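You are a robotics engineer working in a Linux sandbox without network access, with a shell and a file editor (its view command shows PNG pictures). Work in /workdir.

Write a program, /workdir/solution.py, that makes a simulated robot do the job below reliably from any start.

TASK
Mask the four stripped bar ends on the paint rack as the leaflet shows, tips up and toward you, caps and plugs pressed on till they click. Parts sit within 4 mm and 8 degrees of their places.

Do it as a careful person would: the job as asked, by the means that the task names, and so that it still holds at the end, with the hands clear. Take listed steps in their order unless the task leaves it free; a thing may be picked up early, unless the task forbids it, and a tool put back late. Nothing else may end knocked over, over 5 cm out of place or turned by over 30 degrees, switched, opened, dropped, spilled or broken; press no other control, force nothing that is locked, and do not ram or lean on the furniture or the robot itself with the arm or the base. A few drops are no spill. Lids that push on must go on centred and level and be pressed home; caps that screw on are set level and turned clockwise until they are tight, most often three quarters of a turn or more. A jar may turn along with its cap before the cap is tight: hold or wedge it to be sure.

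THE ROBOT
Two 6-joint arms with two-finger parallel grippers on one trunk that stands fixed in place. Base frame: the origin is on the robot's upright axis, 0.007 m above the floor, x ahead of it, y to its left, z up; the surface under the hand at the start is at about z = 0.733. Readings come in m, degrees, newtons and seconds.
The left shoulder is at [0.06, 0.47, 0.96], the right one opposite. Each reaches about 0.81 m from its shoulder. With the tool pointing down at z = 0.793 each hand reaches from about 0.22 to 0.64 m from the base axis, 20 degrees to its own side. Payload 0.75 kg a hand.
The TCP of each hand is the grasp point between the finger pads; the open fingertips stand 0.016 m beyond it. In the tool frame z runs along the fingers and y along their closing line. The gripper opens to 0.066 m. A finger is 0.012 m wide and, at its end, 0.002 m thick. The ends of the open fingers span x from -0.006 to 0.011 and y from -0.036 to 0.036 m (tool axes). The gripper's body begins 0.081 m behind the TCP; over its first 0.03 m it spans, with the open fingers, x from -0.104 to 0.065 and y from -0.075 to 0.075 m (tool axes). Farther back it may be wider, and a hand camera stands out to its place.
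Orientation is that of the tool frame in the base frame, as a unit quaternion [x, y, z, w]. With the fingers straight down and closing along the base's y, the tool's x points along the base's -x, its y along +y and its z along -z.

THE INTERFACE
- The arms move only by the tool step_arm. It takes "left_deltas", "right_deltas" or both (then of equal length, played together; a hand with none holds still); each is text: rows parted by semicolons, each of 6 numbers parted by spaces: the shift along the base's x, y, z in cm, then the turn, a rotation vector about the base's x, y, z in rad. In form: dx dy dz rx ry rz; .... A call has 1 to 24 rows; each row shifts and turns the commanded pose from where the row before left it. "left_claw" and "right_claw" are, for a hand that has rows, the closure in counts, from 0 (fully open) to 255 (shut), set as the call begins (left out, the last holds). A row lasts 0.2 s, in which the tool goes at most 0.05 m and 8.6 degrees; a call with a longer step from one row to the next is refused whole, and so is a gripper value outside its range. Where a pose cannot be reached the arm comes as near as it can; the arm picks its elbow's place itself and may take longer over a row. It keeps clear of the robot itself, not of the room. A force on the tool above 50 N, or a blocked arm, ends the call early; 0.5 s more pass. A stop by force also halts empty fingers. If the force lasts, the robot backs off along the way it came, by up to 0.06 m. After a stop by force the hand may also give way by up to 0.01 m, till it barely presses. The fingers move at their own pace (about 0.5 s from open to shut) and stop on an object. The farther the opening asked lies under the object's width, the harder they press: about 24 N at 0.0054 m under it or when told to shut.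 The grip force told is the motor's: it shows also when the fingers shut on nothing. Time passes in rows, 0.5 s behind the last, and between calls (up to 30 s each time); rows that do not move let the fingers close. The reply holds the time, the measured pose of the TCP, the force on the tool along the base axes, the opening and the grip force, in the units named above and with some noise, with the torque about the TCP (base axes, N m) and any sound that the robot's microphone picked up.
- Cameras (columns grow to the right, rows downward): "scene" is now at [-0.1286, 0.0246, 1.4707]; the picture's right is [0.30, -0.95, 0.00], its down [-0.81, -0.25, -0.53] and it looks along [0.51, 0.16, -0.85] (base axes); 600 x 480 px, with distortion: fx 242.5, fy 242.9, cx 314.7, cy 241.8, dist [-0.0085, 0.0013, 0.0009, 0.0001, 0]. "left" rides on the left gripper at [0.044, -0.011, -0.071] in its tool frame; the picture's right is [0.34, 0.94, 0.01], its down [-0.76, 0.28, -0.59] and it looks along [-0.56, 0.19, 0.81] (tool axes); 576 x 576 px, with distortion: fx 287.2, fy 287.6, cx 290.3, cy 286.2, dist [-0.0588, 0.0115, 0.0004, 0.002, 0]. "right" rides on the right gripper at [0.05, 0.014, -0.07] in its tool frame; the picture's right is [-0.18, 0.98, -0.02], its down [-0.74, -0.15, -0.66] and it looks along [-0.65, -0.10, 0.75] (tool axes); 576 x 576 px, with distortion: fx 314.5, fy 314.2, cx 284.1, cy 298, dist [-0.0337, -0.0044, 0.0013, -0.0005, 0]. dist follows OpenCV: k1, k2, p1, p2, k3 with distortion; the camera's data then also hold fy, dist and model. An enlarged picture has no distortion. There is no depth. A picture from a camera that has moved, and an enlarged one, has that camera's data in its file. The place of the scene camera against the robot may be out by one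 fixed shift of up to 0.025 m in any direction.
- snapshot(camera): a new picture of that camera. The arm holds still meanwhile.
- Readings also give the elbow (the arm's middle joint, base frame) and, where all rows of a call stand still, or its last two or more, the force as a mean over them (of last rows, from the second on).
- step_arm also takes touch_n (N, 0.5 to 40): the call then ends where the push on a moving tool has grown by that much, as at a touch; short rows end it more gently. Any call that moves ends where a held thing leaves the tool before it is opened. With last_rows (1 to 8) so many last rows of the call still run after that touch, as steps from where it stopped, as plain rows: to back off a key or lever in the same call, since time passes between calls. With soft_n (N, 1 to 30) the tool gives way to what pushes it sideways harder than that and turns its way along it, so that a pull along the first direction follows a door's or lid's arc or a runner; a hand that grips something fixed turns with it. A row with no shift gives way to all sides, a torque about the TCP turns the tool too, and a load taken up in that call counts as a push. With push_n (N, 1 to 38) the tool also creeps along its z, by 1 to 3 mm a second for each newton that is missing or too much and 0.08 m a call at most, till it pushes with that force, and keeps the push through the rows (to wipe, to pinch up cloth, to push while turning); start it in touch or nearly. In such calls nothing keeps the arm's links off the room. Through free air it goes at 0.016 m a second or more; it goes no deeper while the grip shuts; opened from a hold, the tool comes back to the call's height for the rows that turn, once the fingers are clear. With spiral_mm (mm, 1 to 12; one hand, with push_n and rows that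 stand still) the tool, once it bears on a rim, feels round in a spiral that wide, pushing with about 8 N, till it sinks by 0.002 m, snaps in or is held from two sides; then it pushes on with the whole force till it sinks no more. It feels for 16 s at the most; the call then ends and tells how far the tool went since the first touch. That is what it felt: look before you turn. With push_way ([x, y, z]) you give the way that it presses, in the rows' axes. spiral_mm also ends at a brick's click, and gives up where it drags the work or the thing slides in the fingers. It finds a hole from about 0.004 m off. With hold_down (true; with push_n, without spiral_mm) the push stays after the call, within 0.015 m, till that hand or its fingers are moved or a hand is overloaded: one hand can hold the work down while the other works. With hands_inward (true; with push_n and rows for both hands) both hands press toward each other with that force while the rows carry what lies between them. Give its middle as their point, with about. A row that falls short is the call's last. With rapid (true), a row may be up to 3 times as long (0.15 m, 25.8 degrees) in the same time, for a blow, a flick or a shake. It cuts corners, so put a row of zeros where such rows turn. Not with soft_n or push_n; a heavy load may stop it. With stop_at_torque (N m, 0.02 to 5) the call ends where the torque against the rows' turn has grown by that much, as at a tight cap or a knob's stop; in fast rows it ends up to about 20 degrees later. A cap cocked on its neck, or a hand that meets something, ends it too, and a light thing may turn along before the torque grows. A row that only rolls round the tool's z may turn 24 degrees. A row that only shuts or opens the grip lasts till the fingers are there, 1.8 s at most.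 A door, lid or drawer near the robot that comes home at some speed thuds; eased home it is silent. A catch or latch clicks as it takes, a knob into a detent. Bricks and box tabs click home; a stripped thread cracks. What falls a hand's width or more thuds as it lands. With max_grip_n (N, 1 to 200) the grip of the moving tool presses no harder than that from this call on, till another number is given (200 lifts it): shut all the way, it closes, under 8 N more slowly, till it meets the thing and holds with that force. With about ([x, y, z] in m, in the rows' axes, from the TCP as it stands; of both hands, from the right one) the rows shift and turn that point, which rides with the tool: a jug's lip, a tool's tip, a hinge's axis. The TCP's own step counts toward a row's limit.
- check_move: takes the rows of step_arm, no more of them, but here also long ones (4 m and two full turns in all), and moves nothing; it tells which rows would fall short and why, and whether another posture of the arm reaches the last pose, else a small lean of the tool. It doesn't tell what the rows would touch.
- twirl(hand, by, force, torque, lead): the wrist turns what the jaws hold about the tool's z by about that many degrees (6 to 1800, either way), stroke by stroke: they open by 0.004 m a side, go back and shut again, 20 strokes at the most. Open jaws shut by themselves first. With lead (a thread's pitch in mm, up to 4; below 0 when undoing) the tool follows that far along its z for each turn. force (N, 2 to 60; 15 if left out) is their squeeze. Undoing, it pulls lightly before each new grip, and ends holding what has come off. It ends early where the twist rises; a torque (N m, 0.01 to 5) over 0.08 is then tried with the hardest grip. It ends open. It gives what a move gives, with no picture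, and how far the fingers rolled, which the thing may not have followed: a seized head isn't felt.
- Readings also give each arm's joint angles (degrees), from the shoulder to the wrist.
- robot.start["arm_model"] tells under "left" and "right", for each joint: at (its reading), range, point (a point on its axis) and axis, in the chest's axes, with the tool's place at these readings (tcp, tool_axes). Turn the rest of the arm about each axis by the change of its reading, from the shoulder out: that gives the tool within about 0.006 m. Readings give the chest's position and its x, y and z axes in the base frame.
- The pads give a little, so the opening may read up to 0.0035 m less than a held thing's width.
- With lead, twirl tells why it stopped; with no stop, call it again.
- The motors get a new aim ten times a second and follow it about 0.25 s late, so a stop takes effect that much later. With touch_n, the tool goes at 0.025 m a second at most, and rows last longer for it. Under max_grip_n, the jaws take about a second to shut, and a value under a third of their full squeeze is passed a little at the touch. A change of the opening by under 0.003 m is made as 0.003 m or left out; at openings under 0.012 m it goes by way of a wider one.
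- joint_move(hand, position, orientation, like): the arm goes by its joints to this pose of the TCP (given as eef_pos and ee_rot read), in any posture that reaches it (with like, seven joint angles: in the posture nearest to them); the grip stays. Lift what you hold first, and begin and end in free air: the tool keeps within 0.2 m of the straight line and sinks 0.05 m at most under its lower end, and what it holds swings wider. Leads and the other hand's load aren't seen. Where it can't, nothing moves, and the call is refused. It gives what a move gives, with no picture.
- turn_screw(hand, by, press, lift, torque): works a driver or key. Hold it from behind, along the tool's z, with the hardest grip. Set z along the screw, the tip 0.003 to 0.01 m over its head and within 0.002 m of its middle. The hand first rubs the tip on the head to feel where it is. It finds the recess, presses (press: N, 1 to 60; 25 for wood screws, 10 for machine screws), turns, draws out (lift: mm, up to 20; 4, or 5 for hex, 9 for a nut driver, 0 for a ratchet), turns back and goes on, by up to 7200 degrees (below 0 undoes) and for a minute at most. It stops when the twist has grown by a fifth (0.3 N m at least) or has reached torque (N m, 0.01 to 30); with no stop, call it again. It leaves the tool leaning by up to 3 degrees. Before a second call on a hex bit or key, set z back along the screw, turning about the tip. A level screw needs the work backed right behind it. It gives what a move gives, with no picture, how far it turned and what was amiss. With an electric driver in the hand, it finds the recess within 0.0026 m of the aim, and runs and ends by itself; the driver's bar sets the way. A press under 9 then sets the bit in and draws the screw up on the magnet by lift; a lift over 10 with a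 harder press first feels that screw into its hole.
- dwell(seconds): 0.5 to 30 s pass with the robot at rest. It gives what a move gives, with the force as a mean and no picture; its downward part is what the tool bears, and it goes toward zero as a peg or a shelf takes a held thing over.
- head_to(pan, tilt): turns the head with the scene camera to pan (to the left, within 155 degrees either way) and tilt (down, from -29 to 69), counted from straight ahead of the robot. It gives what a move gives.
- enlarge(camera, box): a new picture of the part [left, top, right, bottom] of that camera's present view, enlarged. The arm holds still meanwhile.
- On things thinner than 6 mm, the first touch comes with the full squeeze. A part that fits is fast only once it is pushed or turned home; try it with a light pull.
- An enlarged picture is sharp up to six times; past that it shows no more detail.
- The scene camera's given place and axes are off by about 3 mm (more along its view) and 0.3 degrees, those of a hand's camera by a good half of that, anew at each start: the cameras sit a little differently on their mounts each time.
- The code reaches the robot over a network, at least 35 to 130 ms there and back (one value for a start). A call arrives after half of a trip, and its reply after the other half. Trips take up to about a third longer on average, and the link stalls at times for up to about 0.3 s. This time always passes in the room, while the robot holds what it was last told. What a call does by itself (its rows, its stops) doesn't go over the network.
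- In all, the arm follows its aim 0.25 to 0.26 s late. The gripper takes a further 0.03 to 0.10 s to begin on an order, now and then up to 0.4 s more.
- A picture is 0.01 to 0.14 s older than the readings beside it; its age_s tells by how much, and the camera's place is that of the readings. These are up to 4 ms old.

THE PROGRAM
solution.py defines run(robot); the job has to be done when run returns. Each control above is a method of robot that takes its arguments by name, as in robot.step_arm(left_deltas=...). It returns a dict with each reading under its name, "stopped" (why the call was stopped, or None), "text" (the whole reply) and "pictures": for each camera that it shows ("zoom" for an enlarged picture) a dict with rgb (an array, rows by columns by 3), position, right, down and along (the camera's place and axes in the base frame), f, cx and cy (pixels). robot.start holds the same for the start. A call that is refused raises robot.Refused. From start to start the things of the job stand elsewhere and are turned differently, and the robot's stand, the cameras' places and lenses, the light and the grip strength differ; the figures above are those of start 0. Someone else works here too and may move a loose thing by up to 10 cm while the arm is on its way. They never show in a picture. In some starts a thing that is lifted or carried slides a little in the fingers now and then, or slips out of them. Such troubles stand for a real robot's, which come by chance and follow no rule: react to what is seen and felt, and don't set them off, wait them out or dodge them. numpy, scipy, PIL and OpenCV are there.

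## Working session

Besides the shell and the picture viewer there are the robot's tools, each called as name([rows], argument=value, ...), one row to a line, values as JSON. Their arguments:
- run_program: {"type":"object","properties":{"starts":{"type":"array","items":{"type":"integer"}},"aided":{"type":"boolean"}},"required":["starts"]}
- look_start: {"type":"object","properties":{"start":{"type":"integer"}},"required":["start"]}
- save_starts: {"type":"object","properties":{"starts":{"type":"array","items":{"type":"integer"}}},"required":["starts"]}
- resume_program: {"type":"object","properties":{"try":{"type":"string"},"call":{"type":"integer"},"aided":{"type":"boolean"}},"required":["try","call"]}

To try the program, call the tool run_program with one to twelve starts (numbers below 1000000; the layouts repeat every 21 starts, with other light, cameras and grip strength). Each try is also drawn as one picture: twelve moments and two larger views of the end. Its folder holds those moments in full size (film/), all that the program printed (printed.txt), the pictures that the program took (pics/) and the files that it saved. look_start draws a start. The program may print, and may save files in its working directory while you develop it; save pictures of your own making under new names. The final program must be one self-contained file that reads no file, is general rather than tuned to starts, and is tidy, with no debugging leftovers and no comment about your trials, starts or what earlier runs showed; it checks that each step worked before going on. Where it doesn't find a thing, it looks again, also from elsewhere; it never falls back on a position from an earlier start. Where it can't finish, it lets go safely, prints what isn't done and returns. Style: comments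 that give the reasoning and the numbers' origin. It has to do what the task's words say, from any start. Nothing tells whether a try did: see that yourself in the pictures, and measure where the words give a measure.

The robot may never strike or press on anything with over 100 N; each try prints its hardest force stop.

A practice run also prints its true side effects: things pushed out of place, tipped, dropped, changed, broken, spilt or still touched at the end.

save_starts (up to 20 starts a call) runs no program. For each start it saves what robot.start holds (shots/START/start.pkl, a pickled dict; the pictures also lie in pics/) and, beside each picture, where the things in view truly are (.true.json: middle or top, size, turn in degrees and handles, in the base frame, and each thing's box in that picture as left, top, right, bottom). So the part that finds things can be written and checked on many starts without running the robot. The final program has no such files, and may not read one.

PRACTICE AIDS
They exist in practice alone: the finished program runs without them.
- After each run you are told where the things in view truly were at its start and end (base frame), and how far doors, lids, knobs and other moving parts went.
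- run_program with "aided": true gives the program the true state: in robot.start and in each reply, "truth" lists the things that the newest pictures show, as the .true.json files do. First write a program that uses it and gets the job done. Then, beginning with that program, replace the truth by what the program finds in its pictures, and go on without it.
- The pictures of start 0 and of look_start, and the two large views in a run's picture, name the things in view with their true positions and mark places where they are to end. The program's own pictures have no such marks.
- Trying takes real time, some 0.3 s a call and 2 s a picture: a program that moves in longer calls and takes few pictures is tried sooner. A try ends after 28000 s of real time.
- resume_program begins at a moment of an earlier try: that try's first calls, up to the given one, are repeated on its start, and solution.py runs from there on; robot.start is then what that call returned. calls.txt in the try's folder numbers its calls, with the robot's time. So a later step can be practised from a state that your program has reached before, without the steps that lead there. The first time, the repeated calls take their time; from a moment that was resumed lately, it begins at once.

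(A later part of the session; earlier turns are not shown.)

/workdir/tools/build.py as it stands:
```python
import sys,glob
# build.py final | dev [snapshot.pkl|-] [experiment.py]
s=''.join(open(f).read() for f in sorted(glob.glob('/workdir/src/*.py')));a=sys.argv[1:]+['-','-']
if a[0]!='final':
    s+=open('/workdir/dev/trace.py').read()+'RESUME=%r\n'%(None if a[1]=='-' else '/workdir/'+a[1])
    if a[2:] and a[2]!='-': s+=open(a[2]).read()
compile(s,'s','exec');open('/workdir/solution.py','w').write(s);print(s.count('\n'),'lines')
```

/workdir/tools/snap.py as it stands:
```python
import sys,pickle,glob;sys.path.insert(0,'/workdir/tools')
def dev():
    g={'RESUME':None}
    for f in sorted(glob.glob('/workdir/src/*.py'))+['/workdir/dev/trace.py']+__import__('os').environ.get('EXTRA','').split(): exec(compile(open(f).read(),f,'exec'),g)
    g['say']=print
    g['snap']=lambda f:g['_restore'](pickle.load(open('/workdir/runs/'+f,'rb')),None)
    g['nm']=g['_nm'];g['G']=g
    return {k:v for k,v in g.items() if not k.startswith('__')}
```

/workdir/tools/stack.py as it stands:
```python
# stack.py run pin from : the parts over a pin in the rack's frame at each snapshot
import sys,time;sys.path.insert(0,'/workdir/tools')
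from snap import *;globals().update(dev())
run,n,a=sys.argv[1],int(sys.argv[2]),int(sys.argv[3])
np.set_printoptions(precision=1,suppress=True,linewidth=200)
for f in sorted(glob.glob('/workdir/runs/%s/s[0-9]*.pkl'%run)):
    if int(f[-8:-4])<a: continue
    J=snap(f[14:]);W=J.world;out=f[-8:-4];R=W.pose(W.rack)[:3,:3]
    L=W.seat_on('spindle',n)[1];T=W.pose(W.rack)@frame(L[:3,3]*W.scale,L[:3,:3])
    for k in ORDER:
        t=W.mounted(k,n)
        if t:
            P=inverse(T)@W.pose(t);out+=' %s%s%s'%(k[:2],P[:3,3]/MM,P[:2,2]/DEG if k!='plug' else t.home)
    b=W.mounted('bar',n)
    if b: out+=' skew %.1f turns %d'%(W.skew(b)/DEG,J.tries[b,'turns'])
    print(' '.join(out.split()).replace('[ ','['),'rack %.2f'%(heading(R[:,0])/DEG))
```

```bash
cd /workdir; sed -n 306,345p runs/049_start1001/say.txt | sed 's/  */ /g' | cut -c1-170; echo ======; sed -n 468,510p runs/049_start1010/say.txt | sed 's/  */ /g' | cut -c1-170
```

```text
 281 432.4 line [0.6338 0.0216 0.8559] [-1.7 0.9 -5.5] [ 0.5 0.4 -0.1] F [-11.2 9.8 3.7] w 4.9/10.4
 283 434.7 settle 2 [-0.1 0.2 -1.3] [-0.1 0.3 0.4] q [-40. 60. 45. 15. 28. -19.]
 284 434.7 see left holder3:95/0 plug2:94/1 bar0:67/4 plug1:90/1 spindle0:81/1 spindle2:79/2 wob [-0.4 -0.1 -0.1] [-0. 0. -0.1]
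 284 434.7 sight collar3 q 0.71 #56/69 [ 0.5 -0. 0.1] [-0.6 -2.6 -0. ]
 284 434.7 held collar3 [ 11.6 -13.4 17.9] [ 0.4 -1. -0.2] w 4.9
 285 436.2 settle 1 [ 0.2 -0.3 1. ] [-0.2 0. 0.1] q [-40. 61. 42. 13. 31. -18.]
 288 440.6 slide 40.9/1.2 41.2/0.5 36.5/2.1*
 289 440.6 see left spindle0:80/0 plug2:96/1 bar0:61/2 holder3:99/0 wob [-0.5 -0.2 -0.1] [-0. 0. -0.1]
 289 440.6 sight collar3 q 0.74 #31/69 [ 1.8 -0.2 -0.7] [-1.9 -9.5 -0.3]
 289 440.6 held collar3 [ 11.3 -13.5 19.5] [ 1.3 -8.4 -0.4] w 3.8
 291 444.0 line [0.6339 0.0215 0.8581] [-1.1 -1.1 -0.5] [ 0.1 -0.1 -0.1] F [ 1.5 -1.1 -8.7] w 3.8/7.4
 292 445.6 line [0.6339 0.0215 0.8581] [-0.1 0.3 -0.3] [ 0. -0. -0.1] F [-6. 3.6 2.5] w 3.8/7.4
 293 445.6 see left plug2:94/1 bar0:70/4 plug1:91/1 holder3:99/0 spindle0:67/1 spindle2:81/0 wob [-0.2 0.1 -0.1] [-0. 0. -0.]
 293 445.6 sight collar3 q 0.75 #56/69 [ 0.4 0.6 -1.5] [ 3.5 -2. 0. ]
 293 445.6 held collar3 [ 12.1 -13.1 20.7] [ -0.5 -10. 0.4] w 3.8
 293 445.6 MISHAP a pose is out of the left arm's reach
 293 445.6 free_hands
 293 445.6 put_away left collar3
 293 445.6 set_down left collar3 carry(left 1.5 pitch 38 from [0.35 0.26 0.739] to [0.35 0.26 0.739])
 295 454.1 travel left [0.347 0.273 0.782] [-0.4 0.3 2.2] [-0.1 -0.1 -0.3] q [-50. 19. 142. -76. -28. 31.] cpu 0.1
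 296 454.1 see left bar2:69/2 wob [ 0.2 -0.2 0.2] [-0. -0. -0.]
 296 454.1 sight collar3 q 0.74 #56/69 [ 0.4 0.2 -0. ] [ 2.3 -1.7 0.1]
 296 454.1 held collar3 [ 12. -13. 21.] [ -1.6 -11.4 0.7] w 3.8
 297 456.4 line [0.3472 0.2737 0.7653] [ 0.4 -0.2 0.5] [0.3 0. 0. ] F [-4.9 3.4 7.6] w 3.8/7.7
 297 456.4 settle 0 [ 0.4 -0.2 0.5] [0.3 0. 0. ] q [-49. 23. 141. -69. -28. 24.]
 298 458.0 line [0.3472 0.2737 0.7623] [0.2 1.2 0.5] [0.2 0.2 0.4] F [0. 0.3 5.4] w 3.8/7.6
 300 460.4 grip 16.0 F [-2.3 0.1 0.2] w 15.9/0.1
 301 462.8 line [0.3472 0.2766 0.8071] [ 0.5 0.3 -0.3] [-0.2 -0.1 0.3] F [ 6.4 -6. -9. ] w 15.9/0.1
 301 462.8 take_stock
 301 462.8 overview
 302 467.6 travel left [0.3 0.45 1.049] [ 2.5 -0.4 4. ] [-0.3 -0.7 0. ] q [ -5. -22. 114. -0. 88. -5.] cpu 0.1
 308 467.6 see scene holder3:99/1 rack2:95/1 cap1:85/0 cap2:85/0 cap3:87/1 cap0:85/1 plug0:79/1 plug2:77/1 plug3:76/1 plug1:76/1 collar3:78/0 collar2:90/1 spindle1:84/0 c
 308 467.6 search_by_hand ..
 308 467.6 PLAN (collar3,carry(left 3.8 pitch 48 from [0.35 0.261 0.739] to [0.632 0.007 0.827]),0) cpu 0.7
 308 467.6 pick left collar3 carry(left 3.8 pitch 48 from [0.35 0.261 0.739] to [0.632 0.007 0.827])
 309 474.4 travel left [0.344 0.249 0.805] [-2.3 0.3 -3.8] [0.3 0.7 0.1] q [-57. 20. 143. -69. -38. 23.] cpu 0.1
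 310 474.4 see left collar3:75/0 wob [ 0.2 -0.2 0.2] [-0. -0. -0.]
 311 477.1 line [0.3436 0.249 0.7609] [1.5 1.2 0.5] [ 0.3 -0.1 0.2] F [-3. 4.7 8.6] w 15.9/0.1
 313 479.7 settle 2 [-0.3 0.2 -0.2] [ 0.4 0.4 -0.2] q [-57. 30. 141. -59. -42. 11.]
 314 481.6 grip 2.2 F [-0.1 0.3 3.2] w 4.1/7.4
======
 434 714.6 settle 2 [0.2 0.2 0.2] [ 0. 0. -0.] q [-43. 59. 39. 29. 78. -49.]
 442 725.9 slide 32.6/1.7 32.9/2.0 28.9/1.0* 28.2/1.4* 25.5/0.6* 23.8/0.6* 23.4/0.5* 22.1/0.4*
 443 725.9 see left spindle2:92/1 bar0:86/1 spindle3:92/1 wob [-0.3 0.1 -0.1] [-0. 0.1 0.1]
 443 725.9 sight bar3 q 0.50 #10/69 [1.8 1.2 3.6] [-1. 3.1 -1.2]
 443 725.9 held bar3 [-34.3 -3.1 38.5] [-0. 0. 0.] w 19.2
 450 736.4 slide 21.0/0.7 18.2/0.9 11.7/0.5 9.9/0.4 2.1/0.8* 5.8/0.9* -1.6/1.7*
 451 736.4 see left spindle3:82/0 wob [-0.3 0.1 -0.1] [-0. 0.1 0.1]
 451 736.4 sight bar3 q 0.52 #33/69 [-0.7 0.6 3.4] [-0.5 4.2 -0.9]
 451 736.4 held bar3 [-36.2 -2.8 35.5] [-0. -0. 0.] w 19.2
 453 740.8 line [0.5678 0.1304 0.8586] [ 1.3 -1.4 1.5] [-0.4 -0.2 0.3] F [ 27.3 -26.3 -2.7] w 19.2/33.4
 454 742.4 line [0.5678 0.1304 0.8586] [ 1. -0.4 1.2] [-0.1 -0.2 -0.2] F [ 21.6 -22. -3. ] w 19.2/32.9
 455 742.4 see left bar0:78/2 collar1:83/0 spindle3:93/0 spindle2:90/2 wob [ 0.1 0.3 -0.2] [0. 0.1 0.1]
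 455 742.4 sight bar3 q 0.44 #57/69 [-2.2 -0.6 -2.7] [ 1.4 -0. 0.3]
 455 742.4 held bar3 [-36.2 -3. 36. ] [0.3 0. 0.1] w 19.2
 455 742.4 MISHAP a pose is out of the left arm's reach
 455 742.4 free_hands
 455 742.4 put_away left bar3
 455 742.4 set_down left bar3 carry(left 1.6 pitch 17 from [0.55 0.23 0.741] to [0.55 0.23 0.741])
 456 748.3 travel left [0.509 0.25 0.784] [0.3 3.5 0.6] [ 0.1 0. -0. ] q [-32. 34. 99. 29. 32. -23.] cpu 0.1
 457 748.3 see left cap2:78/1 wob [-0.3 -0.4 0. ] [-0. 0. 0.]
 457 748.3 sight bar3 q 0.43 #34/69 [-0.1 -0.2 -0.3] [-0.3 -0. -0.1]
 457 748.3 held bar3 [-36.3 -3. 36.2] [ 0.2 -0. 0.2] w 19.2
 458 750.7 line [0.5088 0.2498 0.7669] [-0.5 -0.2 -0.4] [-0.1 0. 0.3] F [-10.9 7.9 4.9] w 19.2/33.2
 458 750.7 settle 0 [-0.5 -0.2 -0.4] [-0.1 0. 0.3] q [-32. 37. 99. 31. 30. -25.]
 459 752.3 line [0.5088 0.2498 0.7639] [ 1.3 -0.8 1.6] [-0.1 -0.2 0.2] F [-11.7 8.2 7. ] w 19.2/33.0
 460 753.5 grip 30.4 F [-9.3 7. 5.7] w 30.2/0.1
 461 755.9 line [0.5045 0.2391 0.8086] [ 0.2 -2.4 1.7] [-0.3 -0.2 0.1] F [-2.1 2.2 -8.9] w 30.2/0.1
 461 755.9 take_stock
 461 755.9 overview
 462 761.0 travel left [0.3 0.45 1.05] [ 0.1 -1.1 3.3] [ 0.2 -0.5 -0.3] q [ -5. -23. 114. 0. 88. -5.] cpu 0.1
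 468 761.0 sight bar2 q 0.79 #13/26 [-0.6 -0. -0.9] [-1. -1.3 0.1]
 468 761.0 sight bar0 q 0.81 #12/26 [ 0.5 -0.1 0.2] [-0.2 -0.6 -0.1]
 468 761.0 sight bar1 q 0.84 #13/26 [ 0. -0.1 -0.5] [ 0. -0.7 0.1]
 468 761.0 see scene holder3:99/0 cap1:83/1 cap2:85/1 cap0:86/1 plug2:76/1 plug0:73/1 collar1:87/0 plug1:75/1 cap3:91/1 plug3:68/1 bar1:84/0 bar0:80/0 bar2:79/0 spindle3:
 468 761.0 search_by_hand ..
 468 761.0 PLAN (bar3,carry(left 1.4 pitch 16 from [0.553 0.229 0.741] to [0.617 0.139 0.793]),3) cpu 0.2
 468 761.0 pick left bar3 carry(left 1.4 pitch 16 from [0.553 0.229 0.741] to [0.617 0.139 0.793])
 469 767.9 travel left [0.512 0.252 0.806] [ 1.5 -0. -1.8] [0.2 0.4 0.2] q [-25. 32. 96. -2. 35. 5.] cpu 0.1
 470 767.9 see left bar3:61/1 cap2:84/0 wob [-0.3 -0.1 -0.5] [ 0. 0. -0.]
 471 770.6 line [0.5116 0.2519 0.7625] [-0.2 0.6 0.3] [-0.2 -0.1 -0.2] F [ 4.2 -1.3 4.6] w 30.2/0.0
 472 771.8 settle 1 [ 0.4 0.6 -0. ] [-0.3 -0.2 0.3] q [-25. 37. 97. -2. 28. 6.]
 473 773.0 grip 12.5 F [-5.9 4.7 5.6] w 19.2/33.0
 474 775.4 line [0.5119 0.2525 0.8064] [-1.3 -0.3 -1.8] [ 0.1 -0.1 -0.4] F [-1.9 0. -9.2] w 19.2/32.5
```

```bash
cd /workdir; cat src/h_arm.py
```

```text
# ---------------------------------------------------------------- moving

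def friction(q):
    """How far each joint's command has to lead it to move it, and how far gravity takes it along.

    Measured by reversing the joints; both grow with the lever of the weight that a joint bears.
    """
    forearm = .7 * FOREARM * np.sin(q[1] + q[2])
    whole = forearm + UPPER_ARM[0] * np.cos(q[1]) + UPPER_ARM[2] * np.sin(q[1])
    return (np.array([.12, .5 + 1.65 * whole, .33 + .5 * forearm, .06, .16, .02]) * DEG,
            np.array([0, 3 * whole, 2.7 * forearm, 0, 0, 0]) * DEG)


STIFFNESS = np.array([43, 265, 227, 78, 37, 10.4])      # N m a radian, from how the joints give under load
SCATTER = np.array([.06, .12, .16, .05, .1, .05]) * DEG  # of where a joint that was moved comes to rest
STILL = np.zeros(6)


def past_straight_wrist(path):
    """The robot finds its joints from the poses, which near a straight wrist leave both rolls open.

    So the wrist is taken through there in one row of 8 degrees, with the other joints at rest.
    """
    path = path[:1] + [q for q in path[1:-1] if abs(q[4]) > 4 * DEG] + path[-1:]
    safe = path[:1]
    for a, b in zip(path, path[1:]):
        if a[4] * b[4] < 0:
            straight = a + (b - a) * a[4] / (a[4] - b[4])
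            safe += [straight + np.eye(6)[4] * np.sign(q[4]) * 4 * DEG for q in (a, b)]
        safe.append(b)
    return safe


class Arm:
    """Moves one tool to true poses.

    A joint starts to move only once its command leads it by its friction band. So the rows carry
    that lead along, and turn it round wherever the joint turns round. The joints are also springs
    of very different stiffness: to push straight, each is wound up by its own share of the force.
    """

    def __init__(self, robot, world, side):
        self.robot, self.world, self.side = robot, world, side
        self.lens = robot.start["pictures"][side]
        self.lead = np.zeros(6)    # command less joint angle, without gravity's share
        self.strain = np.zeros(6)  # the part of the lead that is meant to push
        self.asked = WIDEST        # the opening that the grip was last told
        self.parted = WIDEST       # the opening that the fingers came with, and let go with
        self.wary = False          # it was stopped, and hasn't got away from there yet
        self.reply = robot.start

    @property
    def q(self):
        return self.world.joints[self.side] + self.world.x[World.OFFSETS[self.side]]

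    @property
    def tool(self):
        return self.world.tool(self.side)[0]

    @property
    def opening(self):
        return self.world.opening[self.side]

    @property
    def holds(self):
        return self.opening > self.asked and self.world.squeeze[self.side] > 2

    def joints_for(self, tool, roll_near):
        q = arm_joints(self.side, nudged(tool, -self.world.x[World.WOBBLE[self.side]]), roll_near)
        if not ((q > JOINT_LOW) & (q < JOINT_HIGH)).all():
            raise Mishap("a pose is out of the %s arm's reach" % self.side)
        return q

    def send(self, rows, opening=None, **options):
        """Play rows of twists (m, rad)."""
        if opening is not None:
            self.asked = opening
            options[self.side + "_claw"] = int(np.clip(round(255 * (1 - opening / WIDEST)), 0, 255))
        for first in range(0, len(rows), 24):
            options[self.side + "_deltas"] = ";".join(
                "%.2f %.2f %.2f %.3f %.3f %.3f" % (*row[:3] * 100, *row[3:]) for row in rows[first:first + 24])
            self.reply = self.robot.step_arm(**options)
            self.world.read(self.reply)
            stopped = self.reply["stopped"]
            if stopped or "out of reach" in self.reply["text"]:
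                self.lead, self.strain = STILL, STILL  # the robot has set the command to where the arm is
                self.wary = bool(stopped)
                raise (Mishap if stopped else FellShort)("the %s arm was %s" % (self.side, stopped or "out of reach"))

    def rows(self, commands):
        """Rows that take the command from the first of these true joint angles through the others.

        A stop takes effect 0.25 s late. So a hand that may still be caught sets out slowly.
        """
        offsets = self.world.x[World.OFFSETS[self.side]]
        at, *goals = (arm_pose(self.side, q)[0] for q in past_straight_wrist([q - offsets for q in commands]))
        rows = []
        for goal in goals:
            whole, stride = twist_between(at, goal), .006 if self.wary and len(rows) < 14 else .049
            for left in range(int(max(np.linalg.norm(whole[:3]) / stride, np.linalg.norm(whole[3:]) / .147)), -1, -1):
                row = twist_between(at, goal) / (left + 1)
                rows.append(np.r_[row[:3].round(4), row[3:].round(3)])  # as the robot rounds them
                at = nudged(at, rows[-1])
        return rows

    def follow(self, path, opening=None, strain=None):
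        """Go through a list of true joint angles; in touch with something if a strain is given."""
        start = q = self.q
        band, sag = friction(q)
        # A joint that is to stay is eased off its band's edge, or the command's jitter would move it.
        idle = np.maximum(band - 2.5 * SCATTER, 0)
        lead, way = np.clip(self.lead - self.strain, -idle, idle), np.zeros(6)
        commands, strains = [q + self.lead - sag], np.linspace(self.strain, STILL if strain is None else strain, len(path) + 1)
        for goal, self.strain in zip(path, strains[1:]):
            way = np.where(abs(goal - q) > .02 * DEG, np.sign(goal - q), way)
            if len(commands) == 1:
                commands.append(q + np.where(way, way * band, lead) + strains[0] - sag)
            q, (band, sag) = goal, friction(goal)
            commands.append(q + np.where(way, way * band, lead) + self.strain - sag)
        self.send(self.rows(commands) + [STILL], opening)
        self.lead = commands[-1] + sag - self.q
        if strain is None:  # in free air a joint that has moved shows where its band ends
            gone = abs(self.q - start)
            self.wary &= gone[:3].max() < 5 * DEG
            trust = np.clip(gone / DEG, .4, 1) * (gone > SCATTER / 2) * abs(way)
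            self.lead = np.clip(self.lead + trust * (way * band - self.lead), -band, band)

    def line(self, goal, step=10 * MM, **options):
        start, path = self.tool, [self.q]
        whole = twist_between(start, goal)
        n = int(max(np.linalg.norm(whole[:3]) / step, np.linalg.norm(whole[3:]) / .1)) + 1
        for i in range(n):
            path.append(self.joints_for(nudged(start, whole * (i + 1) / n), path[-1][3]))
        self.follow(eased(path)[1:], **options)

    def correction(self, goal, point, axis, across, along):
        """How far the tool's `point` is from where goal puts it, in units of the given distances
        (and of 0.7 degrees), and the joint angles that set it right.

        Each of the big joints scatters by a mm at the tool, so it is moved only where that pays.
        """
        weight = np.eye(6) / (.7 * DEG)
        weight[:3, :3] = (np.eye(3) - np.outer(axis, axis)) / across + np.outer(axis, axis) / along
        weight = weight @ lever(goal[:3, :3] @ point)
        now, per_joint = arm_pose(self.side, self.q)
        error, A = weight @ twist_between(self.tool, goal), weight @ per_joint
        choices = []
        for big in product((0, 1), repeat=3):
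            used, change, rest = A * np.r_[big, 1, 1, 1], np.zeros(6), error
            for _ in range(2):
                change += np.linalg.solve(used.T @ used + np.eye(6) / (8 * DEG) ** 2, used.T @ rest)
                rest = error - weight @ twist_between(now, arm_pose(self.side, self.q + change)[0])
            choices.append((rest @ rest + np.sum((used * SCATTER) ** 2) / 2, tuple(change)))
        return max(np.linalg.norm(error[:3]), np.linalg.norm(error[3:]) / 1.5), self.q + min(choices)[1]

    def settle(self, goal, point=PAD, axis=EZ, across=.7 * MM, along=1.2 * MM, tries=8):
        """Edge the tool on until its `point` is within these distances of where goal puts it.

        Returns whether it came near that. A hand that stays 7 mm off is caught, and isn't driven on.
        """
        for done in range(tries + 1):
            error, q = self.correction(goal, point, axis, across, along)
            caught = done > 0 and np.linalg.norm(apply(goal, point) - apply(self.tool, point)) > 7 * MM
            if error < 1 + .08 * done or caught or done == tries:
                return error < 3 and not caught
            self.follow([q])

    def back_off(self, goal):
        """Draw back from something in the way. The first move may do little more than take the load off."""
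        for _ in range(2):
            self.line(goal, 6 * MM)

    def pushing(self, force, point):
        """The strain with which the tool pushes by this force at its `point`."""
        tool, per_joint = arm_pose(self.side, self.q)
        return force @ (lever(tool[:3, :3] @ point) @ per_joint)[:3] / STIFFNESS

    def wiggle(self, q, point):
        """A path round these joint angles on which the wrist takes the tool's `point` about 2 mm out."""
        tool, per_joint = arm_pose(self.side, q)
        levers = np.linalg.norm((lever(tool[:3, :3] @ point) @ per_joint)[:3, 3:5], axis=0)
        roll, pitch = np.eye(6)[3:5] * np.minimum(2 * MM / levers, DEG)[:, None]
        return [q + pitch, q + roll, q - pitch, q - roll, q]

    def bear_on(self, q, direction, point, forces):
        """From these joint angles push with each of the forces in turn, till something clicks or gives way.

        The command is moved against any sideways drift of the tool's `point`. Returns the last force.
        """
        world, (band, sag) = self.world, friction(q)
        snaps, (tool, per_joint) = world.snaps[world.at_pin], arm_pose(self.side, q)
        per_shift = np.linalg.pinv(lever(tool[:3, :3] @ point) @ per_joint, .005)[:, :3]
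        with suppress(Mishap):  # the robot's own limit may end the push
            for force in forces:
                self.strain = self.pushing(direction * force, point)
                command = q + self.strain + np.clip(2 * self.strain, -band, band) - sag
                self.send(self.rows([self.q + self.lead - sag, command]) + [STILL])
                self.lead = command + sag - self.q
                drift = apply(arm_pose(self.side, self.q)[0], point) - apply(tool, point)
                if world.snaps[world.at_pin] > snaps or np.linalg.norm(drift) > 9 * MM:
                    break
                q = q - .6 * per_shift @ (drift - direction * (drift @ direction))
            self.relax()
        return force

    def relax(self):
        """Stop pushing, so that the hand won't jump when it lets go."""
        if self.strain.any() or (abs(self.lead) > friction(self.q)[0] + .7 * DEG).any():
            self.follow([self.q], strain=STILL)

    def grip(self, opening, gently=False):
        """Under a force limit the fingers close more slowly, and so don't strike what they are to hold lightly."""
        # The gripper can be late to begin, and a jolt as the fingers meet a part can stop the call.
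        for _ in range(3):
            with suppress(Mishap):
                self.send(2 * [STILL], opening, max_grip_n=14 if gently else 200)
                if self.holds or abs(self.opening - opening) < 2.6 * MM:
                    return
        raise Mishap("the %s hand's fingers are stuck" % self.side)

    def picture(self, points=None):
        """A picture from this hand, enlarged on these points if there are any."""
        world, lens = self.world, self.lens
        size = np.shape(lens["rgb"])[0]
        middle, half = np.full(2, size / 2), size / 2
        if points is not None:
            seen = apply(inverse(self.tool @ world.mounts[self.side]), points)
            seen[:, 2] = np.maximum(seen[:, 2], .02)
            pixels = np.clip(lens["f"] * seen[:, :2] / seen[:, 2:] + (lens["cx"], lens["cy"]), 0, size)
            half = min(np.ptp(pixels, axis=0).max() / 2 + lens["f"] * .025 / seen[:, 2].mean(), half)
            middle = np.clip((pixels.min(0) + pixels.max(0)) / 2, half, size - half)
        box = [int(edge) for edge in np.r_[middle - half, middle + half]]
        reply = self.robot.enlarge(camera=self.side, box=box)
        world.hear(reply)
        picture = Picture(self.side, reply["pictures"]["zoom"])
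        tool = picture.told @ inverse(world.mounts[self.side])
        world.joints[self.side] = refined_joints(self.side, world.joints[self.side], tool)
        world.prepare(picture)
        return picture
```

```bash
cd /workdir; export OMP_NUM_THREADS=1; timeout 300 python -u tools/stack.py 049_start1002 3 700; timeout 400 python -u tools/mock.py 3 2>&1 | tail -8 | cut -c1-200; python tools/build.py dev; rm -rf tmp/src_050; cp -r src tmp/src_050
```

```text
0785 sp[0.8 1.1 0.7][-6.9 -5.4] co[-1.6 0.1 29.1][0.8 0.4] ba[0.7 0.3 37.6][-3.2 -0.5] ca[-1. -0.1 59. ][-1.2 -0.4] pl[-101. -5.1 61. ]True skew 2.9 turns 0 rack 6.16
All four bar ends are masked.
mock 3 calls 624 97s mounted 20 snapped 8 skew [-0.4, -0.2, 0.2, 0.6] hits [('cap0', 402), ('cap2', 436), ('holder3', 495), ('holder3', 518), ('holder3', 540), ('holder3', 563), ('plug2', 612)]
2903 lines
```

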